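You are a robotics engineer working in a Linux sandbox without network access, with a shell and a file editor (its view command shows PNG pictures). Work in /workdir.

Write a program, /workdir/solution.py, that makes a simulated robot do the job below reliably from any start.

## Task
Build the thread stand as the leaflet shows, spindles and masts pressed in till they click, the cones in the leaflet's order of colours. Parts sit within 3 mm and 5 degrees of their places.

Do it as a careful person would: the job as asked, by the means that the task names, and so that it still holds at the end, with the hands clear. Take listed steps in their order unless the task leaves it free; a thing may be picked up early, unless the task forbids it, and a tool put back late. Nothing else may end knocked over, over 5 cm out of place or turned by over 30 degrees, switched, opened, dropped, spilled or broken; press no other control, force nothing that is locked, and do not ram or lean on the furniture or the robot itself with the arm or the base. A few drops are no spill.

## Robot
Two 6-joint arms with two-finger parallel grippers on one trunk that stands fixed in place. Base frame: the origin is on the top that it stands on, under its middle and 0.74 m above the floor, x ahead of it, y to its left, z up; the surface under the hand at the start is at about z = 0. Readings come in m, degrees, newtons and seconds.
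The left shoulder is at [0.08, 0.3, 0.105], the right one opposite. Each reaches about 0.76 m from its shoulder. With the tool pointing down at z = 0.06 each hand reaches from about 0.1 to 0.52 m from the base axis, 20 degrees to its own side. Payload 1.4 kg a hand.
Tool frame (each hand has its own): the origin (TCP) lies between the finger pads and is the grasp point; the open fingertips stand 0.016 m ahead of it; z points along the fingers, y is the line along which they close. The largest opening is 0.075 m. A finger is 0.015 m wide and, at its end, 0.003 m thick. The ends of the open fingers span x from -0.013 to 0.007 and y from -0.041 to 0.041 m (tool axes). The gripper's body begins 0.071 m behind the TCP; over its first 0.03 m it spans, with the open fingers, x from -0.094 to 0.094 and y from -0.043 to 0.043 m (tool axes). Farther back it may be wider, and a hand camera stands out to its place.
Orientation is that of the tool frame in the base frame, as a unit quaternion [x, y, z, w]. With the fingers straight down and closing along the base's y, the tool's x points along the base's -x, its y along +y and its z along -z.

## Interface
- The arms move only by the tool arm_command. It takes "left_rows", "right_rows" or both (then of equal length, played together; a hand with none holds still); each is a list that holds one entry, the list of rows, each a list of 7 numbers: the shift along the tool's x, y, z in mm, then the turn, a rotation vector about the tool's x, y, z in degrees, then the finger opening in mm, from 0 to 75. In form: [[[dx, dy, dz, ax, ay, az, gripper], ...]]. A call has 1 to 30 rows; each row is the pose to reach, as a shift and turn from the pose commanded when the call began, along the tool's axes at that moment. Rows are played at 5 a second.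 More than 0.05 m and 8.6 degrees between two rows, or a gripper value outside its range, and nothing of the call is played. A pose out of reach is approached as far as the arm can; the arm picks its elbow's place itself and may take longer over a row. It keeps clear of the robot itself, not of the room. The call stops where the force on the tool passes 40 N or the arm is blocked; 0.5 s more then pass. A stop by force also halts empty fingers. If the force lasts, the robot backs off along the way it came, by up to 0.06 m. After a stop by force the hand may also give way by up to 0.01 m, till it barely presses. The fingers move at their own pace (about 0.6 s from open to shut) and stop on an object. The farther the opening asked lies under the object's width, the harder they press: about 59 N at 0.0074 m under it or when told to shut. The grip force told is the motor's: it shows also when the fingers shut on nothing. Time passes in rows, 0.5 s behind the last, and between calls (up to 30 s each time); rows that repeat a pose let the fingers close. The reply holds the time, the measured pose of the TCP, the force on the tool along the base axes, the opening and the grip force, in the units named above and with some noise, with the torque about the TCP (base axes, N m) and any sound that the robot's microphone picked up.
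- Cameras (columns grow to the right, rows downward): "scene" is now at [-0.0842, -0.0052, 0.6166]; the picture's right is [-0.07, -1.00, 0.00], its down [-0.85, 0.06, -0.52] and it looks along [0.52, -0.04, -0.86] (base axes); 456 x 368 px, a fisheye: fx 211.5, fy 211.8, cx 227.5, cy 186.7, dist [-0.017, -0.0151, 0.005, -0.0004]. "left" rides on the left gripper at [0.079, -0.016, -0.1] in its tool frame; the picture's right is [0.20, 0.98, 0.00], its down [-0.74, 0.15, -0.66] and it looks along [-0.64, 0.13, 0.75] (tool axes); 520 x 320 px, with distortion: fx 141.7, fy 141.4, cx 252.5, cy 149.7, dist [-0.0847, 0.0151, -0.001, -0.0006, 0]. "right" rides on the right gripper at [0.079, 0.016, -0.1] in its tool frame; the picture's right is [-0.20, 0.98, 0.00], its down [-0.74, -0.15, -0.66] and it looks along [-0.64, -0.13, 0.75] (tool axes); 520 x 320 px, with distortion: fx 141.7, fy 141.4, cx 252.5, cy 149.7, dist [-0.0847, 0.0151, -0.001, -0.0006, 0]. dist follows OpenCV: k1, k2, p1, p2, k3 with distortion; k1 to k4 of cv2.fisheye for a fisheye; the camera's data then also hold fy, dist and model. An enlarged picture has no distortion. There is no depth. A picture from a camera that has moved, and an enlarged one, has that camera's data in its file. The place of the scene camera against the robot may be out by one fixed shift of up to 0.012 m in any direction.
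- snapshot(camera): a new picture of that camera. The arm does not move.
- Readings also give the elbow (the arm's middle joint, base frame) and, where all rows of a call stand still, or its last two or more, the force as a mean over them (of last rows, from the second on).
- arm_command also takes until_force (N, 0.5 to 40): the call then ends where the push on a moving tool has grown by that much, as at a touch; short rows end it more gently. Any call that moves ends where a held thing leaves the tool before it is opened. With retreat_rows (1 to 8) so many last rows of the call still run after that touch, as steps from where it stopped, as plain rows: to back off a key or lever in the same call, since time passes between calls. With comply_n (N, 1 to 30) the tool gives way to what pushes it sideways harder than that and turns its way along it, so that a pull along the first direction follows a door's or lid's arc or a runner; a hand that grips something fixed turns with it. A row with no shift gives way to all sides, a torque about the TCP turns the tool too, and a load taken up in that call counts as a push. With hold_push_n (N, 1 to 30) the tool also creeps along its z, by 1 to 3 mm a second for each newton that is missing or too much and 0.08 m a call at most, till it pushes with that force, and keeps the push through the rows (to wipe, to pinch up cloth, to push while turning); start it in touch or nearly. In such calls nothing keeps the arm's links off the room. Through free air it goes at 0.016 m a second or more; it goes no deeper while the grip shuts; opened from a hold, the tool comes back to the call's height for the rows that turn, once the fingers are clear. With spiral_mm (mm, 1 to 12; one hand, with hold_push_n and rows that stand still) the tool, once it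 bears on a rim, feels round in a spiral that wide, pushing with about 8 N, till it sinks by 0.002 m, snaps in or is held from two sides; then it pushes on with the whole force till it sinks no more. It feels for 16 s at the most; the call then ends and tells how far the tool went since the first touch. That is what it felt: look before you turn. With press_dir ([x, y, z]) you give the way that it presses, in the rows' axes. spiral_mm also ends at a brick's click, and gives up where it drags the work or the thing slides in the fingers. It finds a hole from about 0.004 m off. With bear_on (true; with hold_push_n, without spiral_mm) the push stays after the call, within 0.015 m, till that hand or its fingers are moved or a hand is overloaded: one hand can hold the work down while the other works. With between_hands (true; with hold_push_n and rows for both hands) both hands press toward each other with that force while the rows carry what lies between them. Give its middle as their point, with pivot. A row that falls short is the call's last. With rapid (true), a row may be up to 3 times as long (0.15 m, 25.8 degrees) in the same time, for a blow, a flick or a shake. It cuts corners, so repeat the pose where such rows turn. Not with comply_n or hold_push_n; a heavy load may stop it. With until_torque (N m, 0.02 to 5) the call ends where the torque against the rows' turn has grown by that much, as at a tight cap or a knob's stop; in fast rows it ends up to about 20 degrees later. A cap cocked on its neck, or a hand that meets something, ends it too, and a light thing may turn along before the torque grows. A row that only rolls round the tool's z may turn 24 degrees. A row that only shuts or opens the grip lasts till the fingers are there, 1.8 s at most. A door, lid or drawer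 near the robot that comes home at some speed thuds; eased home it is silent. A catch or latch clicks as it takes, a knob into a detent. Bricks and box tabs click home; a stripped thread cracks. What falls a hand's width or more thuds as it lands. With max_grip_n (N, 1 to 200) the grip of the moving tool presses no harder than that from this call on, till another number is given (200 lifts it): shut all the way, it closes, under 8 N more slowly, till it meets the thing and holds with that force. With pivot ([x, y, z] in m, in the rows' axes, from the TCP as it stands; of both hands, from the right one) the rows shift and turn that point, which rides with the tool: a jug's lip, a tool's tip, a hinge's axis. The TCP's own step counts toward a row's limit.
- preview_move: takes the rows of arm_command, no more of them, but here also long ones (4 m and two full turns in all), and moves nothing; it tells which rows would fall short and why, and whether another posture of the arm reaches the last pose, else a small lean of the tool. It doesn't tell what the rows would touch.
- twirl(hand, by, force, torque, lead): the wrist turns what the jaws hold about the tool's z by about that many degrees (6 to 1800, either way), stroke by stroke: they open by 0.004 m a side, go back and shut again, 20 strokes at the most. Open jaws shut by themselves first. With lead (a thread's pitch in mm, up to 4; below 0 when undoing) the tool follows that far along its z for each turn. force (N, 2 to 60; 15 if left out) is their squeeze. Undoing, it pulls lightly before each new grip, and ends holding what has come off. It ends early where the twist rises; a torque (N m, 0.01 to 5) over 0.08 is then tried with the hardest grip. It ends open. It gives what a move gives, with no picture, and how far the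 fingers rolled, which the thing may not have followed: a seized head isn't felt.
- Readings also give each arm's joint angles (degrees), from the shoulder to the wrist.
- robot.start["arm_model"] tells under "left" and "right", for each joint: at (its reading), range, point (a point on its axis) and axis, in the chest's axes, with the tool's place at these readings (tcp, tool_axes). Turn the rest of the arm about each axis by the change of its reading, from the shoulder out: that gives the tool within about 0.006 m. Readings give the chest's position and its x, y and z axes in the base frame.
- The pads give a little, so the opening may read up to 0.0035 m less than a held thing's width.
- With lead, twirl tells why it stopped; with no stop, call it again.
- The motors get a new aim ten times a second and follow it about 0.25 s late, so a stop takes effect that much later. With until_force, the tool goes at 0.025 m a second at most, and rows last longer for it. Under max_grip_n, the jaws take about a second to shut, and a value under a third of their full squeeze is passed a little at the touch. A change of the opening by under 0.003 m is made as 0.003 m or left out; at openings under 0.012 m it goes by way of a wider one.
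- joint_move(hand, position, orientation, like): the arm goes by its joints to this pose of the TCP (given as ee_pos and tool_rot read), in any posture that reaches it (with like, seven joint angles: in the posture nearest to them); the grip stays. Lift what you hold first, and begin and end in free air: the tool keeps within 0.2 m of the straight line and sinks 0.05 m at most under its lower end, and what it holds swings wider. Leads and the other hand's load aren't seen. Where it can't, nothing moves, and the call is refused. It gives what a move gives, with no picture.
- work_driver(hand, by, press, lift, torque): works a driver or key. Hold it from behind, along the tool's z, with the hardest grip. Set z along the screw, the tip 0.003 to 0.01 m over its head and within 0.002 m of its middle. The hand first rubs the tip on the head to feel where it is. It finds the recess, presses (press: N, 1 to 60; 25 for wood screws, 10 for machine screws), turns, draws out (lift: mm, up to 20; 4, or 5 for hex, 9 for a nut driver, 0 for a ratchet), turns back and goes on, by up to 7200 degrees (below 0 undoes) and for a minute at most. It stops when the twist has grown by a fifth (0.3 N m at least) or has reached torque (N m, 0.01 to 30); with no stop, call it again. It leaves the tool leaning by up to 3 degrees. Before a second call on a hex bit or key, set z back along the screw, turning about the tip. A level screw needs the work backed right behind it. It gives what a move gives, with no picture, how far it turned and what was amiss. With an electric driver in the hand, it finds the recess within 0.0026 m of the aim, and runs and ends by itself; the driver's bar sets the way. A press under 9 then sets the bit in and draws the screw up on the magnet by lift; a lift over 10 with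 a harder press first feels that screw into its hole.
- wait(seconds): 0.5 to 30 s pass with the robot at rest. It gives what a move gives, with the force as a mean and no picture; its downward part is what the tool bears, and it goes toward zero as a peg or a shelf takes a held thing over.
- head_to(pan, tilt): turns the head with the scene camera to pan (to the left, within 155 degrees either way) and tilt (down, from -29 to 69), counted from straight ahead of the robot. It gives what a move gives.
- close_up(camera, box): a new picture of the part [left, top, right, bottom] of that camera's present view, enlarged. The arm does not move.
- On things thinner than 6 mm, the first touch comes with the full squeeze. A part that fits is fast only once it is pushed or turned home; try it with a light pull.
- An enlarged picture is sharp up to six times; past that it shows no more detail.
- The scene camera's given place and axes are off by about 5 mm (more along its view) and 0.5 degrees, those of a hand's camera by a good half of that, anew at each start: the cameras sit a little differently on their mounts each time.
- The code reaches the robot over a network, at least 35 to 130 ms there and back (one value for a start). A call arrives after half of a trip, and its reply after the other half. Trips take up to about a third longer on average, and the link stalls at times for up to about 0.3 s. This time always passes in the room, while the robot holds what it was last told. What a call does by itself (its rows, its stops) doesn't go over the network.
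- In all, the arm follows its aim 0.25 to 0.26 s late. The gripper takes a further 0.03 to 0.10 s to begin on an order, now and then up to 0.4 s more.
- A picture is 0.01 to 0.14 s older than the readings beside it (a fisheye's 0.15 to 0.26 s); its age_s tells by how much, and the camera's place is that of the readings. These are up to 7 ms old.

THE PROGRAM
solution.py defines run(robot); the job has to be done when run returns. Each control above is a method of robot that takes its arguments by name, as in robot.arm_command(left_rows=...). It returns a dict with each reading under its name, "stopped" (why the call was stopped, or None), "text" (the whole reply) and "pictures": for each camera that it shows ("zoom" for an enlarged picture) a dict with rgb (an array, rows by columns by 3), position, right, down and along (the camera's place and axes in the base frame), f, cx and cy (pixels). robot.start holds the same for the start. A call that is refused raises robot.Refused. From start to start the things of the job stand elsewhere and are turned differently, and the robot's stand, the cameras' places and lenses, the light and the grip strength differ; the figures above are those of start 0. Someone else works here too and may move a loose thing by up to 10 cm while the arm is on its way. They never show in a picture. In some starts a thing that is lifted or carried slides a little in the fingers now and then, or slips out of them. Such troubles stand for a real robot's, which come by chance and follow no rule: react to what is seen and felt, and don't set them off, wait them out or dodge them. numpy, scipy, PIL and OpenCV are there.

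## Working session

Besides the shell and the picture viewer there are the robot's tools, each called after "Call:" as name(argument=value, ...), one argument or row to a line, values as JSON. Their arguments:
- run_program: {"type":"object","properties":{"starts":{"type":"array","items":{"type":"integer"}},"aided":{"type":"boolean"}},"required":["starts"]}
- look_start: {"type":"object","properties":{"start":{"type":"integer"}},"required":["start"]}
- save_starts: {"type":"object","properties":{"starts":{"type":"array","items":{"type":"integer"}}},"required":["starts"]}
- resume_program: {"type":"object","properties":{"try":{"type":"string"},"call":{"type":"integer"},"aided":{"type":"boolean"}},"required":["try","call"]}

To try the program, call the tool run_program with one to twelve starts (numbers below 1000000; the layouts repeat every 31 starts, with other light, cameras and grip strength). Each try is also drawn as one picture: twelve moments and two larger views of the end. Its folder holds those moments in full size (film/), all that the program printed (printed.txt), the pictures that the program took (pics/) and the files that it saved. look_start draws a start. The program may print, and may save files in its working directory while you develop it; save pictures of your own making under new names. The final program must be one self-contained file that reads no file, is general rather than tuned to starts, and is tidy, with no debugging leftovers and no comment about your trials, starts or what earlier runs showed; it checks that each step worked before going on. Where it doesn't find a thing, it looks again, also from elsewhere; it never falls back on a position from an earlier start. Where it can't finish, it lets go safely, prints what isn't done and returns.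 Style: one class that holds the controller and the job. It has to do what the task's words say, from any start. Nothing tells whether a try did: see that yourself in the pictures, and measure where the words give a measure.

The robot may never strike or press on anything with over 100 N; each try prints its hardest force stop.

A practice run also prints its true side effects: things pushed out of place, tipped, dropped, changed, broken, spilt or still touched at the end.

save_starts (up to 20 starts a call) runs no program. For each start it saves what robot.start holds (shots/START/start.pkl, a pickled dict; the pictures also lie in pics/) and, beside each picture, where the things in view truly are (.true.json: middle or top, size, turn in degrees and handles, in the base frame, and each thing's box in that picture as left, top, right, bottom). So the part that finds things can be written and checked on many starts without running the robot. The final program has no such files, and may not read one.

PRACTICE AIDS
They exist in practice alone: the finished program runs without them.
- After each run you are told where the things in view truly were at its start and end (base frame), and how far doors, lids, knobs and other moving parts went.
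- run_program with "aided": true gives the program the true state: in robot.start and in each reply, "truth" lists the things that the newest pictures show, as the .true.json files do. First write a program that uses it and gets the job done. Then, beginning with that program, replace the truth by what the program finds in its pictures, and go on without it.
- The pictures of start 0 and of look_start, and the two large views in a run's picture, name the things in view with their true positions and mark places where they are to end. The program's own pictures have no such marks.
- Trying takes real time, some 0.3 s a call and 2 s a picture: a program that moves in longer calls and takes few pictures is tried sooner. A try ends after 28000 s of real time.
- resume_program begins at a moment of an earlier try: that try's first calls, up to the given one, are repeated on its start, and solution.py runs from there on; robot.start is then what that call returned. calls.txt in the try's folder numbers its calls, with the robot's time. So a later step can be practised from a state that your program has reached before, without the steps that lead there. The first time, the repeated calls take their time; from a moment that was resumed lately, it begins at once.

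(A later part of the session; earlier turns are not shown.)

```bash
cd /workdir && cat src/55_find.py
```

```text
# ---------------------------------------------------------------- finding things

# The workplace, in the frame of the base as it is found: the mat, the leaflet behind it, and the room that
# the neighbours' work takes beside it.
MAT = Block((-0.17, 0.385), (-0.35, 0.365), (-BASE_Z, MAT_Z - BASE_Z))
OWN_AREA = Block((-0.34, 0.385), (-0.385, 0.57), (-BASE_Z, -BASE_Z))
TILES = grid([-0.22, -0.03, 0.16], [-0.28, -0.09, 0.1, 0.29, 0.47], -0.018).reshape(-1, 3)
LEAFLET = Block((-0.003, 0), (-0.216, 0.216), (0, 0.305))
LEAFLET_PLACE = pose([0.173, 0, MAT_Z - BASE_Z], turn([0, 1, 0], 33))
NEIGHBOURS = [(pose([0.06, -0.396, -BASE_Z], turn([0, 1, 0], 33)), Block((0, 0.1), (-0.5, 0), (0, 0.31))),
              (np.eye(4), Block((-0.22, 0.3), (-0.9, -0.4), (-BASE_Z, 0.04))),
              (np.eye(4), Block((-0.4, 0), (0.61, 1.1), (-BASE_Z, 0.1))),
              (np.eye(4), Block((0, 0.4), (0.61, 1.1), (-BASE_Z, 0.26)))]
BAR_REST = [Block((-0.146, -0.098), (y - 0.008, y + 0.008), (MAT_Z - BASE_Z, -0.012)) for y in (-0.1, 0.1)] + [
    Block((-0.129, -0.115), (-0.1, 0.1), (MAT_Z - BASE_Z, -0.02))]
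BASE_HOLES = [Block((-0.005, 0.005), (y - 0.005, y + 0.005), (0, 0)) for _, y, _ in (*SPINDLE_HOLES, *MAST_HOLES)]
BASE_RIM = [Block(x, y, (-0.006, 0)) for x, y in [
    *(((x - 0.002, x + 0.002), (-BASE_HALF, BASE_HALF)) for x in (-0.066, BASE_BACK)),
    *(((-0.066, BASE_BACK), (y - 0.002, y + 0.002)) for y in (-BASE_HALF, BASE_HALF))]]
BAR_ON_REST = pose([-0.122, 0, -0.012])
RACK_SOCKETS = [(kind, np.array([0.042 * k, 0, 0.014])) for k, kind in zip(range(-3, 4), ['spindle'] * 5 + ['mast'] * 2)]
LEAFLET_CONES = np.array([[[0, y - 0.0142 * k, z - 0.0021 * k] for k in range(5)]
                          for y, z in ((-0.125, 0.212), (-0.0225, 0.074))])
RODS = ('spindle', 'mast')
LEAST_MATCH = {'spindle': 0.48, 'mast': 0.48, 'holder': 0.33, 'cone': 0.33, 'bar': 0.4, 'rack': 0.45}
LEAST_STEEL = 0.25
LYING = {'cone': 94.6, 'holder': 105.0, 'spindle': 90.0, 'mast': 90.0}


def base_guesses(view):
    """Poses at which a pale face of the base's size may lie, the likeliest first."""
    step, xs, ys = 0.004, np.arange(0.0, 0.8, 0.004), np.arange(-0.7, 0.7, 0.004)
    light = np.log(view.sample(grid(xs, ys, BASE_Z))[..., 2] + 20)
    near = grid(*[np.arange(-0.22, 0.221, step)] * 2, BASE_Z - 0.01)
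    guesses = []
    for yaw in range(-40, 41, 8):
        gaps = SHAPES['base'][0].distance(apply(inverse(pose([0, 0, BASE_Z], turn(UP, yaw))), near))
        inside, around = gaps < -0.002, (gaps > 0.004) & (gaps < 0.03)
        score = cv2.filter2D(light, -1, np.float32(inside / inside.sum() - around / around.sum()))
        for i, j in np.argwhere((score == ndimage.maximum_filter(score, 25)) & (score > 0.05)):
            guesses.append((score[i, j], pose([xs[i], ys[j], BASE_Z], turn(UP, yaw))))
    chosen = []
    for _, T in sorted(guesses, key=lambda g: -g[0]):
        if all(gap(T, other)[0] > 0.04 for other in chosen):
            chosen.append(T)
    return chosen[:4]


def level_frame(T):
    """The nearest pose at which the base lies flat on the mat."""
    return pose([*T[:2, 3], BASE_Z], turn(UP, heading(T[:3, 0])))


def white_of(view, frame):
    """The colour in which this camera shows the base's top."""
    P = apply(frame, grid(np.linspace(-0.058, 0.04, 15), np.linspace(-0.16, 0.16, 33)))
    rgb = view.sample(P)[view.shows(P)]
    light = rgb[:, 2]
    low, high = np.percentile(light, [60, 90])
    return np.median(rgb[(light >= low) & (light <= high)], axis=0)


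def patches(view, colour, size, area, known):
    """Points in the room at which patches of a colour show, the strongest first."""
    ground = view.at_height(np.stack(np.meshgrid(np.arange(view.w), np.arange(view.h)), -1), 0.02)
    ahead = (ground - view.eye) @ view.T[:3, 2] > 0
    own = likeness(view, colour) * (ahead & (area.distance(ground) < 0.025))
    own = own * (1 - silhouette(view, view.cover + known, 2))
    pixels = size / view.pixel_size(ground[view.h // 2, view.w // 2])
    strength = cv2.GaussianBlur(own.astype(np.float32), (0, 0), float(np.clip(pixels, 1, 20)))
    peaks = np.argwhere((strength == ndimage.maximum_filter(strength, int(np.clip(3 * pixels, 3, 60)))) & (strength > 0.15))
    return [ground[i, j] for i, j in sorted(peaks, key=lambda p: -strength[p[0], p[1]])]


def resting_turns(kind, yaw):
    if kind in LYING:
        return [np.eye(3)] + [turn(UP, yaw + k) @ turn([0, 1, 0], LYING[kind]) for k in range(0, 360, 45)]
    if kind == 'bar':
        return [turn(UP, yaw + 90) @ turn([0, 1, 0], roll) for roll in (0, 90)]
    return [turn(UP, wrap(yaw, 180))]


def resting_spread(thing, shift):
    """How a thing at rest may lie otherwise than thought."""
    if thing.kind == 'bar':
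        along = thing.T[:3, 1]
        return motions([shift, 2 * shift, 0.006], [4, 3, 2], np.array([unit(cross(along, UP)), along, UP]).T)
    if thing.kind == 'rack':
        return motions([2.5 * shift, shift, 0], [0, 0, 2], thing.T[:3, :3])
    if thing.lean > 45:
        return motions([shift, shift, 0.002], [1.5, 1.5, 1500 * shift])
    if thing.colour == 'steel':
        return motions([0.001, 0.001, 0.0004], [3, 3, 0], about=thing.T[:3, 3], centre=thing.centre)
    return motions([shift, shift, 0.0015], [4, 4, 0] if thing.kind == 'holder' else [1, 1, 0])


def seated(found, part):
    """Whether what was found is this part in its place."""
    return (found.match > LEAST_MATCH[part.kind] and np.linalg.norm(found.centre - part.centre) < 0.004
            and angle_between(found.T[:3, 2], part.T[:3, 2]) < 5)


def coverage(view, thing, others):
    """The share of the thing's visible outline area that has its colour, and that area in pixels."""
    body = silhouette(view, [Thing(thing.kind, thing.T, painted(thing))]) > hidden(view, thing, others)
    return (likeness(view, thing.colour)[body].mean() if body.any() else 0.0), body.sum()


def eyelet_share(view, bar):
    """How well the white eyelets, which are alike on both faces, show where this pose of the bar has them."""
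    facing = unit(view.eye - bar.centre) @ bar.T[:3, 2]
    if abs(facing) < 0.15:
        return 0.4
    rings = np.vstack([Round.ring(bar.height * (facing > 0), 0.004, 12) + hole for hole in SPINDLE_HOLES])
    return 1 - view.sample(apply(bar.T, rings)[None], likeness(view, 'navy')).mean()


def identify(part, view, point, others, floor):
    """The part at rest where it best explains the patch of its colour near `point`; None if it doesn't."""
    alike = [o for o in others if o.colour == part.colour or o.kind == 'base' and part.colour in ('white', 'navy')]
    own = (likeness(view, part.colour) > 0.5) & (silhouette(view, view.cover + alike, 2) == 0)
    own = cv2.morphologyEx(own.astype(np.uint8), cv2.MORPH_OPEN, disc(0.0015 / view.pixel_size(point)))
    ground = view.at_height(np.argwhere(own)[:, ::-1], point[2])
    for reach in (1.2, 1.2, 1.1, 1.1, 1.1, 1.1):
        near = ground[np.linalg.norm(ground - point, axis=1) < reach * part.radius]
        if len(near) < 20:
            return None
        point = near.mean(0)
    yaw = heading(np.linalg.eigh(np.cov(near[:, :2].T))[1][:, -1])
    best = (0, None)
    for R in resting_turns(part.kind, yaw):
        height = floor(point) - ((part.corners - part.middle) @ R.T)[:, 2].min() + (0.006 if part.kind == 'bar' else 0)
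        centre = view.at_height(view.project(point), height)
        guess = part.at(pose(centre - R @ part.middle, R))
        found = fit(guess, [view], resting_spread(guess, 0.009), others, 2)
        share, area = coverage(view, found, others)
        score = found.match * (share - 0.4) * area ** 0.5 * (1.15 if found.lean < 45 else 1)
        if part.kind == 'bar':
            score *= 0.3 + eyelet_share(view, found)
        if score > best[0] and share > 0.6 and found.match > 0.38 and found.seen > 0.15:
            best = (score, found)
    return best[1]


def fit_anyhow(part, views, others):
    """The fallen part where two views show it, however it is turned or propped up."""
    pool = [part.at(pose(part.centre + 0.015 * UP, turn(UP, yaw) @ turn([0, 1, 0], 75)) @ pose(-part.middle))
            for yaw in range(0, 360, 45)]
    for keep, shift, angle, levels in ((5, 0.018, 14, 1), (3, 0.012, 14, 2), (2, 0.008, 10, 2), (1, 0.003, 4, 3)):
        pool = sorted((fit(t, views, motions(shift, angle), others, levels) for t in pool), key=lambda t: -t.match)[:keep]
    return pool[0]


def steel_image(view, known):
    """For each pixel: how light it is, how warm its colour is, and whether nothing known covers it."""
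    n = np.log((view.rgb + np.float32(3)) / (np.float32(view.white) + 3))
    return np.dstack([n.mean(-1), n[..., 0] - n[..., 2], 1 - silhouette(view, view.cover + known, 2)])


def steeliness(middle, sides, shown):
    """Lying steel is cooler in colour than the wood or the paint on both its sides. All three are samples of
    `steel_image`; what cannot be seen counts a little."""
    light, warmth, free = np.moveaxis(middle, -1, 0)
    cooler = np.maximum(np.minimum(*sides)[..., 1] - warmth - 0.01, 0)
    steel = cooler / (cooler + 0.04) * above(-abs(warmth + 0.08), -0.13, 0.04) * above(light, -0.95, 0.15)
    return 0.08 + (steel - 0.08) * free * shown


def steel_streaks(view, place, rod, known):
    """The rod laid along each of the clearest streaks of steel, on the level of `place`."""
    image, span, half = steel_image(view, known), np.arange(-0.17, 0.17, 0.001), round(1000 * rod.corners[:, 0].max())
    streaks, chosen = [], []
    for yaw in range(0, 180, 3):
        P = apply(pose(place, turn(UP, yaw)), grid(span[::3], span))
        strips = cv2.blur(view.sample(P, image), (half | 1, 3))
        steel = steeliness(strips, [np.roll(strips, k, axis=1) for k in (half + 3, -half - 3)], view.shows(P))
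        score = ndimage.uniform_filter1d(steel, round(rod.height / 0.003), axis=0, mode='constant')
        for at in np.argwhere((score == ndimage.maximum_filter(score, (40, 25))) & (score > 0.22)):
            streaks.append((score[tuple(at)], P[tuple(at)], yaw))
    for _, centre, yaw in sorted(streaks, key=lambda streak: -streak[0]):
        if len(chosen) < 3 and all(np.linalg.norm(centre - other.centre) > 0.3 * rod.height for other in chosen):
            chosen.append(rod.at(pose(centre, turn(UP, yaw) @ turn([0, 1, 0], 90)) @ pose(-rod.middle)))
    return chosen


def edge_strength(view, P, step, faint):
    """How clearly the picture changes from a step before these points to a step behind them (0 to 1)."""
    if 'log' not in view.maps:
        view.maps['log'] = np.log(cv2.GaussianBlur(view.rgb.astype(np.float32), (0, 0), 1.0) + 20)
    change = np.linalg.norm(view.sample(P + step, view.maps['log']) - view.sample(P - step, view.maps['log']), axis=-1)
    return change / (change + faint)


def edge_pairs(view, P, axis, radius, mask):
    """How well both edges of a rod along this axis show beside these points; what is masked counts a little."""
    side = unit(np.cross(axis, P - view.eye))
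    both = np.prod([edge_strength(view, P + s * radius, 0.0008 * s, 0.08) for s in (side, -side)], axis=0)
    masked = np.max([view.sample(P + s * radius, mask) for s in (side, -side)], axis=0)
    return 0.15 + (both - 0.15) * view.shows(P) * (1 - masked)


def cross_edges(view, P, rod, mask):
    """How well an edge across the rod shows at each of a row of points; what is masked counts a little."""
    Q = P + np.linspace(-0.7, 0.7, 7)[:, None, None] * rod.corners[:, 0].max() * unit(np.cross(rod.T[:3, 2], P - view.eye))
    masked = ndimage.maximum_filter1d(view.sample(Q, mask).max(0), 5)
    return 0.25 + (edge_strength(view, Q, 0.0009 * rod.T[:3, 2], 0.06).mean(0) - 0.25) * view.shows(P) * (1 - masked)


def fit_ends(rod, views, spread, others, base):
    """As `fit`, for a rod that may be far off along its axis: edges run along its body, and across it only at its
    shoulders and ends. A hole of the base beyond its end would look like more of it."""
    found, body = fit(rod, views, spread, others), max(rod.solids, key=lambda solid: solid.z1 - solid.z0)
    z = np.arange(0, rod.height + 0.0005, 0.001)
    P = apply(found.T, np.outer(0.001 * np.arange(-45, len(z) + 45), UP))
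    along = across = 0
    for view in views:
        mask = hidden(view, found, others) | silhouette(view, [Thing('holes', base, BASE_HOLES)])
        seen_at = P + found.drift * view.doubts.any()
        along = along + edge_pairs(view, seen_at[None], found.T[:3, 2], body.r0, mask)[0] - 0.15
        across = across + cross_edges(view, seen_at, found, mask)
    inside = np.minimum(z - body.z0, body.z1 - z)
    steps = (abs(inside) < 0.0004) * (rod.kind == 'mast') + (z == z[0]) + (z == z[-1])
    shifts = 0.001 * np.arange(-45, 46)
    scores = (np.correlate(np.minimum(along, 0.4 * along), inside > -0.0004) - 0.55 * np.correlate(across, inside > 0.0025)
              + 3 * np.correlate(ndimage.maximum_filter1d(across, 3), steps) - 20 * abs(shifts))
    if abs(shifts[np.argmax(scores)]) < 0.004:
        return found
    slid = fit(found.at(found.T @ pose(shifts[np.argmax(scores)] * UP)), views, spread, others)
    return slid if slid.match > found.match - 0.04 else found


def upright_streaks(view, place, rod, known, floor):
    """The rod stood where two upright edges, as far apart as it is wide, show best round `place`."""
    span = np.arange(-0.11, 0.11, 0.0008)
    feet = apply(pose(place * [1, 1, 0], turn(UP, heading(place - view.eye))), grid(span[::4], span))
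    feet[..., 2] = floor(feet)
    P = feet[..., None, :] + np.outer(np.r_[np.linspace(0.1, 0.87, 14) * rod.height, -0.012, rod.height + 0.01], UP)
    both = edge_pairs(view, P, UP, rod.corners[:, 0].max(), silhouette(view, view.cover + known, 2))
    score = both[..., :-2].mean(-1) - 0.2 * both[..., -2:].mean(-1)
    peaks = np.argwhere((score == ndimage.maximum_filter(score, (15, 15))) & (score > 0.25))
    return [rod.at(pose(feet[i, j])) for i, j in sorted(peaks, key=lambda at: -score[tuple(at)])[:3]]


def leant(rod, view, mouth, others):
    """The rod as it sticks in the hole with this mouth; the more it leans, the less deep it is."""
    radius, body, mask = rod.corners[:, 0].max(), max(s.z1 for s in rod.solids if s.r1 > 0.0028), hidden(view, rod, others)
    along = np.r_[np.linspace(0.022, body - 0.002, 18), np.linspace(-0.012, -0.002, 4) + body, rod.height + np.r_[0.004:0.017:0.004]]
    weights, random = np.repeat([1 / 18, 0.05, -0.08], [18, 4, 4]), np.random.default_rng(0)
    pool = np.zeros((1, 4))
    for size in 0.65 ** np.r_[0, 0, 0:10]:
        steps = random.normal(size=(3000, 4)) * np.r_[0.3 * size, 0.3 * size, 0.0005, 0.0005]
        pool = np.vstack([pool, pool[random.integers(len(pool), size=3000)] + steps])
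        slopes = np.linalg.norm(pool[:, :2], axis=1, keepdims=True)
        axes = unit(np.c_[pool[:, :2], np.ones(len(pool))])
        feet = mouth + np.c_[pool[:, 2:], np.zeros(len(pool))] - axes * 0.002 / np.maximum(slopes, 0.125)
        merit = edge_pairs(view, feet[:, None] + along[:, None] * axes[:, None], axes[:, None], radius, mask) @ weights
        merit *= np.minimum(2 * np.linalg.norm(np.cross(axes, unit(view.eye - mouth)), axis=1), 1)
        order = np.argsort(0.1 * slopes[:, 0] ** 2 + ((pool[:, 2:] / 0.01) ** 2).sum(1) - merit)[:30]
        pool = pool[order]
    now = rod.at(pose(feet[order[0]], swing(UP, axes[order[0]])))
    now.match = merit[order[0]]
    return now


def rested(rod, views, supports, known):
    """The lying rod where it shows as steel in all the views and both its halves rest on something. The guess may
    be far out along the last view's line of sight."""
    radius, random = rod.corners[:, 0].max(), np.random.default_rng(0)
    images = [cv2.GaussianBlur(steel_image(v, known), (0, 0), 0.4 * radius / v.pixel_size(rod.centre)) for v in views]
    supports = [t for t in supports if t.distance(rod.centre) < rod.radius + 0.1]
    along = np.r_[np.linspace(-1, 1, 24) * (rod.height / 2 - 0.002), np.outer([-1, 1], rod.height / 2 + np.r_[0.003, 0.007]).ravel()]
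    pool = apply(rod.T, np.outer([0, rod.height], UP))[None]
    sight = unit(pool[0] - views[-1].eye)
    for size in 0.72 ** np.r_[0, 0:12]:
        steps = 0.035 * sight * random.normal(size=(1200, 2, 1)) + 0.004 * random.normal(size=(1200, 2, 3)) * random.random((1200, 1, 1))
        pool = np.vstack([pool, pool[random.integers(len(pool), size=1200)] + size * steps])
        centres, axes = pool.mean(1, keepdims=True), unit(np.diff(pool, axis=1))
        P, steel = centres + along[:, None] * axes, []
        for view, image in zip(views, images):
            side = (radius + 0.003) * unit(np.cross(axes, view.eye - centres))
            steel.append(steeliness(view.sample(P, image), [view.sample(P + s, image) for s in (side, -side)], view.shows(P)))
        steel, P = np.array(steel), P[:, :24]
        below, inside = (np.min([t.distance(Q) for t in supports], axis=0) for Q in (P - radius * UP, P))
        unrest = abs(below.reshape(-1, 2, 12).min(2)).sum(1) + np.maximum(radius - inside.min(1), 0)
        merit = steel[..., :24].mean((0, 2)) - 0.15 * steel[..., 24:].mean((0, 2))
        order = np.concatenate([np.argsort(unrest / slack - merit)[:15] for slack in (0.03, 0.03 + 0.2 * size)])
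        pool = (centres + rod.height * np.array([[-0.5], [0.5]]) * axes)[order]
    now = rod.at(pose(pool[0, 0], swing(rod.T[:3, 2], pool[0, 1] - pool[0, 0]) @ rod.T[:3, :3]))
    now.match = (steel[:, order[0], :24].mean(1) - 0.4 * steel[:, order[0], 24:].mean(1)).min()
    return now


def taper(view, rod, others):
    """Above zero where the rod's outline and gleam draw together at its top, as at a point; below where they don't."""
    ahead, side = rod.T[:3, 2], unit(cross(rod.T[:3, 2], view.eye - rod.centre))
    offsets = grid(rod.height / 2 + 0.0002 * np.arange(-65, 30), 0.0002 * np.arange(-35, 35))
    P = rod.centre + offsets[..., :2] @ [ahead, side]
    dt, ds = np.gradient(cv2.GaussianBlur(np.log(view.sample(P) + 20), (0, 0), 1.0), axis=(0, 1))
    tt, ts, ss = (ndimage.gaussian_filter((a * b).sum(-1), 2.0) for a, b in ((dt, dt), (dt, ds), (ds, ds)))
    mask = hidden(view, rod, others) | silhouette(view, [t for t in others if t.kind == 'cone'], 2)
    shown = view.shows(P) * (1 - view.sample(P, mask))
    slant, strength = np.degrees(np.arctan2(2 * ts, ss - tt)) / 2, np.hypot(2 * ts, ss - tt) * shown
    one, other = (ndimage.uniform_filter(strength / (strength + 0.0007) * np.exp(-((slant - a) / 8) ** 2), (20, 11))
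                  for a in (21, -21))
    return np.sqrt(abs(one[10:-10, 33:54] * other[10:-10, 17:38]).max()) - 0.2 * shown[40:65, 22:48].mean()


def colour_order(view, leaflet):
    """The cones' colours from left to right in the leaflet's fourth step and in its finished stand, or None."""
    shifts = np.array([[0, y, z] for y, z in product(np.arange(-0.008, 0.0081, 0.001), repeat=2)])
    patch = np.array([[0, y, z] for y, z in product((-0.002, 0, 0.002), (-0.004, -0.002, 0, 0.002, 0.004))])
    P = apply(leaflet, LEAFLET_CONES[:, None, :, None] + shifts[:, None, None] + patch)
    votes = np.stack([view.sample(P, likeness(view, colour)).mean(-1) for colour in THREADS], -1)
    votes[..., THREADS.index('white')] *= 0.5
    orders = np.array(list(permutations(range(5))))
    scores = votes[:, :, np.arange(5), orders].sum(-1).max(1).sum(0)
    second, best = np.argsort(scores)[-2:]
    return [THREADS[k] for k in orders[best]] if scores[best] > max(4.0, scores[second] + 0.4) else None
```

```bash
cd /workdir && cat src/60_plan.py
```

```text
# ---------------------------------------------------------------- planning

GRIP_HEIGHTS = {'spindle': (0.066, 0.082, 0.05), 'mast': (0.115, 0.135, 0.08), 'holder': (0.024, 0.032, 0.04),
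                'cone': (0.06, 0.07, 0.05, 0.036, 0.022)}
FRICTION = np.array([0.2, 0.5, 0.5, 0.35, 0.4, 0.4])
JERK = np.array([0.12, 0.25, 0.35, 0.12, 0.08, 0.08])
SHOULDER = np.eye(6)[1]
WEIGHT = {'spindle': 0.2, 'mast': 1.0, 'holder': 0.15, 'cone': 0.85, 'bar': 1.1}
STIFFNESS = np.array([80.0, 80.0, 80.0, 10.0, 10.0, 10.0])
ALLOWANCE = {'ground': 0.008, 'robot': -0.019}
NEVER = 60.0


@lru_cache(maxsize=None)
def hand_points(hand, millimetres):
    solids = hand_solids(hand, millimetres / 1000)
    return np.vstack([s.surface(0.007 if k in (0, 3) else 0.014) for k, s in enumerate(solids)])


def clearances(P, obstacles, enough=0.03):
    """For each set of points in P, its least distance from the obstacles."""
    x, y, z = across = np.ascontiguousarray(P.reshape(-1, 3).T)
    gaps, lowest, highest = np.full(len(x), enough), across.min(1), across.max(1)
    boxes = np.array([thing.box for thing in obstacles]) + [[-enough], [enough]]
    for k in np.flatnonzero(((boxes[:, 0] < highest) & (boxes[:, 1] > lowest)).all(1)):
        (x0, y0, z0), (x1, y1, z1) = boxes[k]
        near = np.flatnonzero((x > x0) & (x < x1) & (y > y0) & (y < y1) & (z > z0) & (z < z1))
        if len(near):
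            distances = obstacles[k].distance(across[:, near].T)
            if obstacles[k].kind == 'ground':
                distances = np.minimum(distances, 3 * distances)
            gaps[near] = np.minimum(gaps[near], distances + ALLOWANCE.get(obstacles[k].kind, 0))
    return gaps.reshape(P.shape[:2]).min(1)


def room_along(hand, joints, points, obstacles):
    """The room that the arm and the points on its tool have at each of these postures."""
    T, bends, axes = arm_chain(hand, joints)
    P = points @ T[:, :3, :3].transpose(0, 2, 1) + T[:, None, :3, 3]
    wrist = bends[:, 4:5] + axes[:, 4:5] * [[0], [0.065]]
    bones = np.concatenate([np.linspace(bends[:, 2], bends[:, 3], 6, axis=1), wrist], axis=1)
    upper, Q = (bends[:, 2] - bends[:, 1]) / UPPER_ARM, P - bends[:, None, 1]
    along = (Q @ upper[..., None])[..., 0]
    aside = np.sqrt(np.maximum(np.einsum('ijk,ijk->ij', Q, Q) - along ** 2, 0))
    own = corner_distance(aside - 0.068, abs(along - UPPER_ARM / 2) - UPPER_ARM / 2 - 0.034).min(1) - 0.006
    return np.min([clearances(P, obstacles, 0.04), clearances(bones, obstacles, 0.09) - 0.045, own], axis=0)


class Grip:
    """A way to hold a part: the tool's pose in the part's frame, the width between the pads, and its cost."""

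    def __init__(self, T, width, cost=0.0):
        self.T, self.width, self.cost = T, width, cost
        self.camera_below = T[2, 0] < 0.05

    def eased(self):
        """A holder rights itself, so a hand that leans far may let it go on the edge of its flange."""
        toward = unit(self.T[:3, 2] * [1, 1, 0])
        tip = np.clip(angle_between(self.T[:3, 2], -UP) - 35, 0, 30)
        return Grip(pose(0.02 * toward, turn(cross(UP, toward), tip)) @ pose(-0.02 * toward) @ self.T, self.width)


def grip_depths(kind, lean):
    """How far ahead of the TCP the part's axis may pass. A tapered part bears on the fingers' ends, and a lying
    rod is pinched by their very corners."""
    if kind == 'holder':
        return [0.01]
    if kind == 'cone':
        return [0, 0.007] if abs(lean) > 45 else [0.007]
    if abs(lean) > 45:
        ahead = np.sign(lean) * tool_axes(0, lean)[0]
        return [0.016 + (max(-0.010 * ahead[0], 0.005 * ahead[0]) - 0.0028) / ahead[2]]
    return [0, 0.01] if abs(lean) > 25 else [0]


@lru_cache(maxsize=None)
def grips(kind):
    part, found = Thing(kind, np.eye(4)), []
    if kind == 'bar':
        for roll, width in ((0, 0.022), (90, 0.012), (270, 0.012)):
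            for lean, depth, along in product(range(-40, 41, 5), (0.005, 0.010), 0.029 * np.arange(-3, 4)):
                T = pose(part.middle + [0, along, 0], turn([0, 1, 0], roll) @ tool_axes(90, lean)) @ pose([0, 0, -depth])
                found.append(Grip(T, width, (lean / 30) ** 2 + 50 * depth + 35 * abs(along) + (3 if roll else 0)))
    else:
        leans = [*range(-130, -60, 10), *range(-60, 70, 5), *range(70, 141, 10)]
        for (rank, height), lean in product(enumerate(GRIP_HEIGHTS[kind]), leans):
            depths = grip_depths(kind, lean) if rank < 2 or abs(lean) > 45 else []
            for depth in depths:
                T = pose([0, 0, height], tool_axes(0, lean)) @ pose([0 if kind in RODS else 0.002, 0, -depth])
                solid = next(s for s in part.solids if s.z1 > height - 0.006)
                width = 2 * np.interp(height - 0.006, [solid.z0, solid.z1], [solid.r0, solid.r1])
                awkward = min(((abs(lean) - 10) / 20) ** 2, 1 + abs(lean) / 50)
                found.append(Grip(T, width, awkward + 0.5 * rank + 60 * (depth - depths[0]) + (lean < 0)))
    body = np.vstack([s.surface(0.01) for hand in SIDE for s in hand_solids(hand, 0)[6:]])
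    return sorted((g for g in found if part.distance(apply(g.T, body)).min() > 0.008), key=lambda g: g.cost)


def pushing(hand, q, point, force):
    """The joint command under which the soft arm, standing at q, pushes `point` of its tool down."""
    T, points, axes = arm_chain(hand, q)
    lever = (T[..., :3, :3] @ point + T[..., :3, 3])[..., None, :] - points
    return q - np.degrees((axes[..., 0] * lever[..., 1] - axes[..., 1] * lever[..., 0]) * force / STIFFNESS)


def bearing(arm, q):
    """The joint command under which the arm stays at q with what it holds."""
    return pushing(arm.hand, q, arm.held.centre, -WEIGHT[arm.held.kind]) if arm.held else q


def posture_costs(arm, T, push=None):
    """How awkward the arm is at each of these tool poses; `push` is a point of the tool that has to press."""
    q = joints_for(arm.hand, T) - np.degrees(arm.x[:6])
    margin = joint_margin(q)
    if push is not None:
        margin = np.minimum(margin, joint_margin(pushing(arm.hand, q, push, 25)))
    costs = np.maximum(0, (9 - margin) / 4) ** 2 + (q[..., 4] / 50) ** 2 + (q[..., 5] / 70) ** 2
    return np.where(margin < 2.5, NEVER, costs)


# A pose T of the tool at its work, with the straight way `free` by which the open hand comes or leaves, the
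# straight way `carry` by which it brings or lifts the part, and the slot that it serves.
Way = namedtuple('Way', 'cost T free carry opening slot')
Plan = namedtuple('Plan', 'cost arm part grip take put targets')


def sight_costs(arm, T, foot, eye, screens):
    """Aiming needs the part's foot in plain view of both cameras, and them to look across each other."""
    P, place, lens = hand_points(arm.hand, 20) - foot, apply(T[0], foot), (T @ arm.mount)[:, :3, 3]
    aside = np.sqrt(((P * P).sum(1) - (unit(eye - place) @ T[:, :3, :3] @ P.T) ** 2).min(1))
    across = abs(wrap(heading(place - eye) - heading(place - lens), 180))
    past = clearances(np.linspace(place, lens, 16, axis=1), screens) if screens else 1
    _, down, ahead = apply(inverse(arm.mount), foot)
    faults = np.broadcast_arrays((0.025 - aside) / 0.02, (65 - across) / 40, 1.2 - past / 0.01, 8 * (abs(down) / ahead - 0.9))
    return [3, 1.5, 4, 24] @ np.clip(faults, 0, 1)


def crowding_cost(room):
    return max(0, (0.013 - room) / 0.004) ** 2 + max(0, -room / 0.001)


def best_way(arm, part, grip, carry, obstacles, bound=NEVER, eye=None, press=False):
    """The cheapest way to have the part, where it is, in this grip. `eye` is to see the part's foot."""
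    foot, lying = inverse(grip.T)[:3, 3], part.kind != 'bar' and part.lean > 45
    spins = np.arange(0, 360, 180 if part.kind == 'bar' else 10)
    if lying:
        spins = heading(-part.T[2, :3]) - heading(grip.T[:3, 2]) + np.array([0, -8, 8])
    T = part.T @ pose(np.zeros(3), about(2, np.radians(spins))) @ grip.T
    costs = np.where(T[:, 2, 2] < 0.2, posture_costs(arm, T, foot if press else None), NEVER)
    T, costs = T[costs < bound], costs[costs < bound]
    if len(T) == 0:
        return None
    frees = np.array([-0.075 * T[:, :3, 2], np.tile(0.07 * UP, (len(T), 1))])
    costs = np.maximum(costs, posture_costs(arm, shifted(T, carry)))
    costs = np.maximum(costs, posture_costs(arm, shifted(T, frees))) + [[0], [0.2]] + lying * (T[:, 2, 1] / 0.2) ** 2
    costs[1, abs(T[:, 2, 1]) > 0.3] = NEVER
    for S in arm.shunned:
        costs += 3 * ((np.linalg.norm(T[:, :3, 3] - S[:3, 3], axis=1) < 0.025) & ((T * S)[:, :3, :3].sum((1, 2)) > 2.93))
    if eye is not None and part.kind != 'bar':
        costs += sight_costs(arm, shifted(T, 0.7 * carry), foot, eye, [t for t in obstacles if press and t.kind == 'cone'])

    @lru_cache(maxsize=None)
    def room(k, opening, way=None):
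        steps = [0 * carry] if way is None else [*np.outer((0.15, 0.3, 0.5, 0.75, 1), frees[way, k]),
                                                 *np.outer((0.3, 0.65, 1), carry)]
        joints = joints_for(arm.hand, shifted(T[k], np.array(steps)))
        return room_along(arm.hand, joints, hand_points(arm.hand, round(opening * 1000)), obstacles).min()

    best = None
    for way, k in zip(*np.unravel_index(np.argsort(costs, axis=None), costs.shape)):
        for extra, spare in ((0, 0.024), (0.4, 0.015), (1.5, 0.009)):
            cost, opening = costs[way, k] + extra, min(grip.width + spare, 0.075)
            if cost >= bound or room(k, opening) < -0.015:
                break
            if cost + crowding_cost(room(k, opening)) < bound:
                cost += crowding_cost(min(room(k, opening), room(k, opening, way)))
                if cost < bound:
                    best, bound = Way(cost, T[k], frees[way, k], carry, opening, None), cost
    return best


def raised(hand, T, height):
    """Joints for the tool this much higher, leaning outward as far as it must to reach."""
    outward = unit(cross(T[:3, 3] - arm_foot(hand), UP))
    leans = Rot.from_rotvec(np.outer(np.radians(np.arange(0, 61, 5)), outward)).as_matrix()
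    q = joints_for(hand, pose(T[:3, 3] + height * UP, leans @ T[:3, :3]))
    return np.clip(q[np.argmax(np.minimum(joint_margin(q), 6))], JOINT_LOW + 2, JOINT_HIGH - 2)


def through(hand, postures):
    """Postures in short steps from the first through the others."""
    path = [postures[0]]
    for a, b in zip(postures, postures[1:]):
        distance, angle = gap(tool_pose(hand, a), tool_pose(hand, b))
        count = int(max(distance / 0.025, angle / 6, abs(b - a).max() / 5)) + 1
        path += list(np.linspace(a, b, count + 1)[1:])


def route(hand, start, goal, points, obstacles):
    """Postures from one tool pose to another that keep clear of the obstacles, or as clear as can be."""
    a, b = (joints_for(hand, T) for T in (start, goal))
    heights = (0, 0.03, 0.07, 0.12, 0.18)
    vias = [[raised(hand, T, h) for T, h in ((start, i), (goal, j)) if h]
            for i, j in sorted(product(heights, heights), key=sum)]

    def detours():
        """Ways by a further posture, the lowest first: what slips from high up is hard to find again."""
        random, found = np.random.default_rng(0), []
        for ends in 5 * vias:
            middle = (a + b) / 2 + random.normal(size=6) * [25, 12, 12, 12, 18, 25]
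            found.append(ends[:1] + [raised(hand, tool_pose(hand, middle), random.uniform(0, 0.12))] + ends[1:])
        yield from sorted(found, key=lambda via: tool_pose(hand, np.array(via))[:, 2, 3].max())

    best = (np.inf, None)
    for via in chain(vias, detours()):
        path = through(hand, [a, *via, b])
        room, gone = room_along(hand, path, points, obstacles), np.arange(len(path))
        wanted = np.minimum(0.028, np.minimum(room[0] + 0.004 * gone, room[-1] + 0.004 * gone[::-1]))
        lack = (wanted - room).max()
        if lack < best[0]:
            best = (lack, path)
        if lack < 0.003:
            break
    return best[1]
```

```bash
cd /workdir && cat ed.py && cat psim.py | head -80 && cat src/35_arm.py
```

```text
def sub(f,a,b,n=1):
    f='/workdir/'+f if '/' in f or f=='debug.py' else [x for x in __import__('glob').glob('/workdir/src/'+f+'*')][0]
    s=open(f).read(); assert s.count(a)>=1,(f,a); open(f,'w').write(s.replace(a,b) if n==0 else s.replace(a,b,n))
"""planning only, on true layouts: python3 psim.py starts [kinds]"""
from dev import *
import time
exec(compile(open('/workdir/src/70_job.py').read(),'70_job','exec'))
np.set_printoptions(precision=0,suppress=True,linewidth=200)
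class R0:
    Refused=Exception
def layout(s):
    r=R0(); r.start=pickle.load(open(f'shots/{s}/start.pkl','rb')); job=Job(r)
    L={}
    for f in sorted(glob.glob(f'shots/{s}/pics/*.true.json'),key=lambda f:'scene' not in f):
        d=json.load(open(f)); d=d if isinstance(d,list) else d.get('things',d)
        for t in d: L[(t['name'],tuple(t.get('centre',[0])))]=t
    L=list(L.values()); b=[t for t in L if t['name']=='stand base'][0]
    job.base=job.bench=pose([*b['centre'][:2],0.03],turn(UP,b['yaw']+90))@pose([0.0087,0,0])
    job.scene=View(r.start['pictures']['scene'])
    job.fixtures += [Thing('ground', np.eye(4), [Block((-0.3, 1), (-1, 1), (-0.2, 0))]),Thing('ground', job.bench, [MAT]), Thing('rest', job.bench, BAR_REST),Thing('leaflet', job.bench @ LEAFLET_PLACE, [LEAFLET])]
    job.fixtures += [Thing('leaflet', job.bench @ T, [block]) for T, block in NEIGHBOURS]
    job.slots=stand_slots(THREADS); job.rack=Thing('rack',job.bench@pose([0.003,-0.25,-0.024]))
    job.loose=[Thing(k,job.rack.T@pose(p)) for k,p in RACK_SOCKETS]; n=0
    for t in L:
        kind={'cone holder':'holder','machine cone':'cone','guide bar':'bar'}.get(t['name'])
        if not kind: continue
        R=np.eye(3); c=np.array(t['centre'])
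        if kind=='bar': R=turn(UP,t['yaw']+90)@turn([0,1,0],90 if t['tilt']>45 else 0); c[2]=max(c[2],0.012) if c[2]>0.008 else c[2]
        elif t['tilt']>45:
            want=180 if c[1]<0.2 else 90; h=min((t['yaw']+90,t['yaw']-90),key=lambda a:abs(wrap(a-want))); R=turn(UP,h)@turn([0,1,0],t['tilt'])
        p=Thing(kind,np.eye(4),colour=THREADS[n] if kind=='cone' else None); n+=kind=='cone'
        job.loose.append(p.at(pose(c-R@p.middle,R)))
    return job
def hd(T): return 'p%s hd %.0f tilt %.0f'%(' '.join(str((T[:3,3]*1000).round()).split()),heading(T[:3,2]),angle_between(T[:3,2],-UP))
def pplan(r): return 'cost %.1f %s %s lean %.0f grip %.0f/%.0f | take %.1f %s o%.0f | put %.1f %s'%(r.cost,r.arm.hand,' '.join(str((r.part.centre*1000).round()).split()),r.part.lean,angle_between(r.grip.T[:3,2],-UP),r.grip.T[2,3]*1000,r.take.cost,hd(r.take.T),r.take.opening*1000,r.put.cost,hd(r.put.T))
def sim(s,kinds,least=0,prep=None):
    job=layout(s)
    if prep: prep(job)
    for _ in range(40):
        waiting=[x for x in job.slots if not x.done]
        if not waiting: break
        kind=waiting[0].kind; W=[x for x in waiting if x.kind==kind]
        if kind not in kinds:
            for x in W: x.done=True
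            job.loose=[t for t in job.loose if t.kind!=kind]; continue
        t=time.process_time()
        try: r=job.choose(W)
        except Hitch as e:
            print(s,'FAIL',e,'%.0fs'%(time.process_time()-t),flush=True)
            for x in W: x.done=True
            job.loose=[t for t in job.loose if t.kind!=kind]; continue
        sl=r.put.slot; there=r.part.at(r.put.T@inverse(r.grip.T))
        if r.cost>least or sl not in job.slots: print(s,r.part.kind,r.part.colour,'->',sl.name,'(lean %.0f)'%there.lean if sl not in job.slots else '','%.0fs'%(time.process_time()-t),pplan(r),flush=True)
        job.replace(r.part,None if sl in job.slots else sl.part(job.base) if there.lean<45 else there); sl.done=True
if __name__=='__main__':
    for s in sys.argv[1].split(','): sim(int(s),sys.argv[2].split(','),float(sys.argv[3]) if len(sys.argv)>3 else 0)
def why(job,hand,T,opening,but=None):
    q=joints_for(hand,T); _,b,_=arm_chain(hand,q); P=apply(T,hand_points(hand,opening)); bones=np.vstack([np.linspace(b[2],b[3],6),b[4]])
    o=sorted((min(t.distance(P).min(),t.distance(bones).min()-0.045)+ALLOWANCE.get(t.kind,0),t.kind,apply(inverse(T),P[t.distance(P).argmin()])*1000) for t in job.obstacles(but))[:2]
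    d=link(b[1],b[2],0.068).distance(P); arm=[a for a in job.arms if a.hand==hand][0]
    print(hand,hd(T),'q',q,'posture %.1f'%posture_costs(arm,T),'own %.0f'%(d.min()*1000-6),apply(inverse(T),P[d.argmin()])*1000,[(round(x*1000),k,p.round().tolist()) for x,k,p in o])


# ---------------------------------------------------------------- what is known of an arm

def joint_twists(points, axes, at):
    """Columns: motion of the point `at` and turn of the tool for one radian of each joint."""
    return np.vstack([np.cross(axes, at - points).T, axes.T])


def posture(hand, T, angles):
    """The six joint angles that agree best with the rounded readings of the tool's pose and of the joints."""
    q = (np.delete(angles, 2) - [0, 0, 0, 0, 90, 0]) * [-SIDE[hand], 1, 1, 1, SIDE[hand], -SIDE[hand]]
    tool, points, axes = arm_chain(hand, q)
    weights = np.repeat([700.0, 50.0], 3)
    J = np.radians(joint_twists(points, axes, tool[:3, 3])) * weights[:, None]
    return q + np.linalg.solve(J.T @ J + np.eye(6), J.T @ (difference(T, tool) * weights))


class ArmState:
    """Command, reading and calibration of one arm.

    The readings come from the motors. A Kalman filter learns from sightings of the base how the hand
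    truly lies: joint offsets, sag under gravity, play, and a local rest that fades as the arm moves on.
    """
    DEGREE = np.pi / 180
    SPREAD = np.r_[np.array([0.7, 0.7, 1.2, 2.5, 1.5, 1.5]) * DEGREE,
                   np.array([0.05, 0.3, 0.2, 0.5, 0.8, 0.1]) * DEGREE,
                   np.full(6, 0.04 * DEGREE), np.full(6, 0.012),
                   np.full(3, 0.003), np.full(3, 0.4 * DEGREE), np.full(3, 0.008), np.full(3, 0.6 * DEGREE),
                   np.full(3, 0.002), np.full(3, 0.25 * DEGREE),
                   np.full(3, 0.0007), np.full(3, 0.15 * DEGREE)]
    LOCAL = np.s_[-6:]
    PLAY = np.array([0.12, 0.05, 0.02, 0.02, 0.07, 0.05]) * DEGREE
    MIDDLE = np.array([0.0, 20.0, 80.0, 45.0, 0.0, 0.0])

    def __init__(self, hand, start):
        self.hand = hand
        self.sense = np.zeros(6)
        self.q = None
        self.x = np.zeros(len(self.SPREAD))
        self.x[12:18] = -self.PLAY
        self.P = np.diag(self.SPREAD ** 2)
        self.update(start)
        self.command = self.read.copy()
        self.lens = start['pictures'][hand]
        self.given_mount = inverse(self.read) @ camera_pose(self.lens)
        self.mount = self.given_mount.copy()
        self.opening = self.loose_opening = 0.075
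        self.held, self.white, self.shunned = None, None, []
        self.failures = self.presses = 0
        self.in_step, self.halted = True, False

    def update(self, reply):
        hand = self.hand
        read = pose(reply[hand + '_ee_pos'], Rot.from_quat(reply[hand + '_tool_rot']).as_matrix())
        q = posture(hand, read, reply[hand + '_joint angles'])
        self.read, self.width = tool_pose(hand, q), reply[hand + '_gripper_width']
        if self.q is not None:
            step = q - self.q
            self.sense = np.clip(self.sense + np.sign(step) * np.maximum(abs(step) - 0.06, 0) / 0.15, -1, 1)
            keep = np.exp(-np.linalg.norm(step) / 25.0)
            self.x[self.LOCAL] *= keep
            self.P[self.LOCAL] *= keep
            self.P[:, self.LOCAL] *= keep
            self.P[self.LOCAL, self.LOCAL] += np.diag(self.SPREAD[self.LOCAL] ** 2 * (1 - keep ** 2))
        self.q = q

    def camera_at(self, q):
        """True pose of the hand's camera at these joint readings, and its change with each state."""
        T, points, axes = arm_chain(self.hand, q)
        masses = np.array([[0, 0, 0], (points[1] + points[2]) / 2, (points[2] + points[3]) / 2,
                           (points[3] + points[4]) / 2, points[4], apply(T, [-0.04, 0, -0.09])])
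        weights = np.array([0, 13.7, 9.8, 4.4, 3.9, 5.9])
        load = np.array([-cross(weights[j:] @ (masses[j:] - points[j]), UP) @ axes[j] for j in range(6)])
        causes = np.hstack([np.diag(v) for v in (np.ones(6), load - [0, 6, 5, 0.5, 0, 0], self.sense,
                                                 np.radians(q - self.MIDDLE))])
        T, points, axes = arm_chain(self.hand, q + np.degrees(causes @ self.x[:24]))
        camera = T @ self.given_mount
        eye, R, still = camera[:3, 3], T[:3, :3], np.zeros((3, 3))
        links = np.diff(points[1:5], axis=0)
        links /= np.linalg.norm(links, axis=1, keepdims=True)
        rest = np.hstack([np.vstack([R, still]), np.vstack([still, R]), np.vstack([np.eye(3), still]),
                          joint_twists(points[[0, 0, 0]], np.eye(3), eye), np.vstack([links.T, still]),
                          joint_twists(points[1:4], links, eye), np.eye(6)])
        return nudged(camera, rest @ self.x[24:]), np.hstack([joint_twists(points, axes, eye) @ causes, rest])

    def tool_at(self, q):
        return self.camera_at(q)[0] @ inverse(self.mount)

    @property
    def tool(self):
        """Where the tool truly is."""
        return self.tool_at(self.q)

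    def reading_for(self, T):
        """The pose that the readings show when the tool truly is at T."""
        guess = T
        for _ in range(3):
            q = joints_for(self.hand, guess)
            guess = T @ inverse(self.tool_at(q)) @ tool_pose(self.hand, q)
        return guess

    def joints_to(self, T):
        """The joint readings at which the tool truly is at T, or the nearest within reach."""
        return np.clip(joints_for(self.hand, self.reading_for(T)), JOINT_LOW + 1, JOINT_HIGH - 1)

    def joints_of(self, picture):
        return joints_for(self.hand, camera_pose(picture) @ inverse(self.given_mount))

    def carried(self, point):
        """How a point that rides with the hand moves with each state."""
        camera, H = self.camera_at(self.q)
        return np.hstack([np.eye(3), np.cross(np.eye(3), point - camera[:3, 3]).T]) @ H

    def doubts(self, point, least=0.0):
        """Three shifts, of one deviation each, by which the hand's idea of a point may be out."""
        G = self.carried(point)
        return np.linalg.cholesky(G @ self.P @ G.T + least ** 2 * np.eye(3)).T

    def adjust(self, point, shift, least=0.0):
        """Takes in that the hand, at this point, truly lies shifted. Gives the part of the shift that is not believed."""
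        G = self.carried(point)
        step = self.P @ G.T @ np.linalg.solve(G @ self.P @ G.T + least ** 2 * np.eye(3), shift)
        self.x = self.x + step
        return shift - G @ step

    def forget(self):
        self.P = self.P + np.diag(self.SPREAD ** 2)

    def learn(self, q, seen, information):
        """Takes in a camera pose seen at the joint readings q, unless it is past belief."""
        noise = np.linalg.inv(information + np.diag([1e2] * 3 + [1e1] * 3)) + np.diag([1e-4] * 3 + [3e-4] * 3) ** 2
        before = self.x.copy()
        for _ in range(3):
            camera, H = self.camera_at(q)
            trust = np.linalg.inv(H @ self.P @ H.T + noise)
            gain, miss = self.P @ H.T @ trust, difference(seen, camera) + H @ (self.x - before)
            self.x = before + gain @ miss
        self.surprise = miss @ trust @ miss
        if self.surprise > 80:
            self.x = before
            return False
        self.P = self.P - gain @ H @ self.P
        self.P = (self.P + self.P.T) / 2
        return True


FINGERTIP = np.array([0.005, 0.0012, 0.015])


def fingertips(width):
    return FINGERTIP * [[1, -1, 1], [1, 1, 1]] + [[0, -width / 2, 0], [0, width / 2, 0]]


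def mount_from_fingertips(view, width):
    """The camera's pose in the tool frame, from the two dark fingertips before a light ground."""
    grey = cv2.GaussianBlur(view.rgb.astype(np.float32).mean(-1), (0, 0), 1.0)
    tips, seen = fingertips(width), []
    for tip in tips:
        pixel = view.pixel_size(tip)
        at, behind = view.project(np.array([tip, tip - [0, 0, 0.012]]))
        if not view.shows(np.array([tip]))[0]:
            return None
        rows, cols = np.indices(grey.shape)
        near = np.hypot(cols - at[0], rows - at[1]) < 0.014 / pixel
        finger, ground = np.percentile(grey[near], [2, 70])
        if finger > 0.65 * ground:
            return None
        labels, _ = ndimage.label(near & (grey < 0.65 * finger + 0.35 * ground))
        points = np.argwhere(labels == np.bincount(labels[labels > 0]).argmax())[:, ::-1]
        ahead = points @ unit(at - behind)
        seen.append(points[ahead > ahead.max() - 0.0006 / pixel].mean(0))
    fit = least_squares(lambda d: (view.project(tips - d) - seen).ravel(), np.zeros(3), x_scale=0.001)
    if np.linalg.norm(fit.x) > 0.012 or abs(fit.fun).max() * pixel > 0.001:
        return None
    return shifted(view.T, fit.x)
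```

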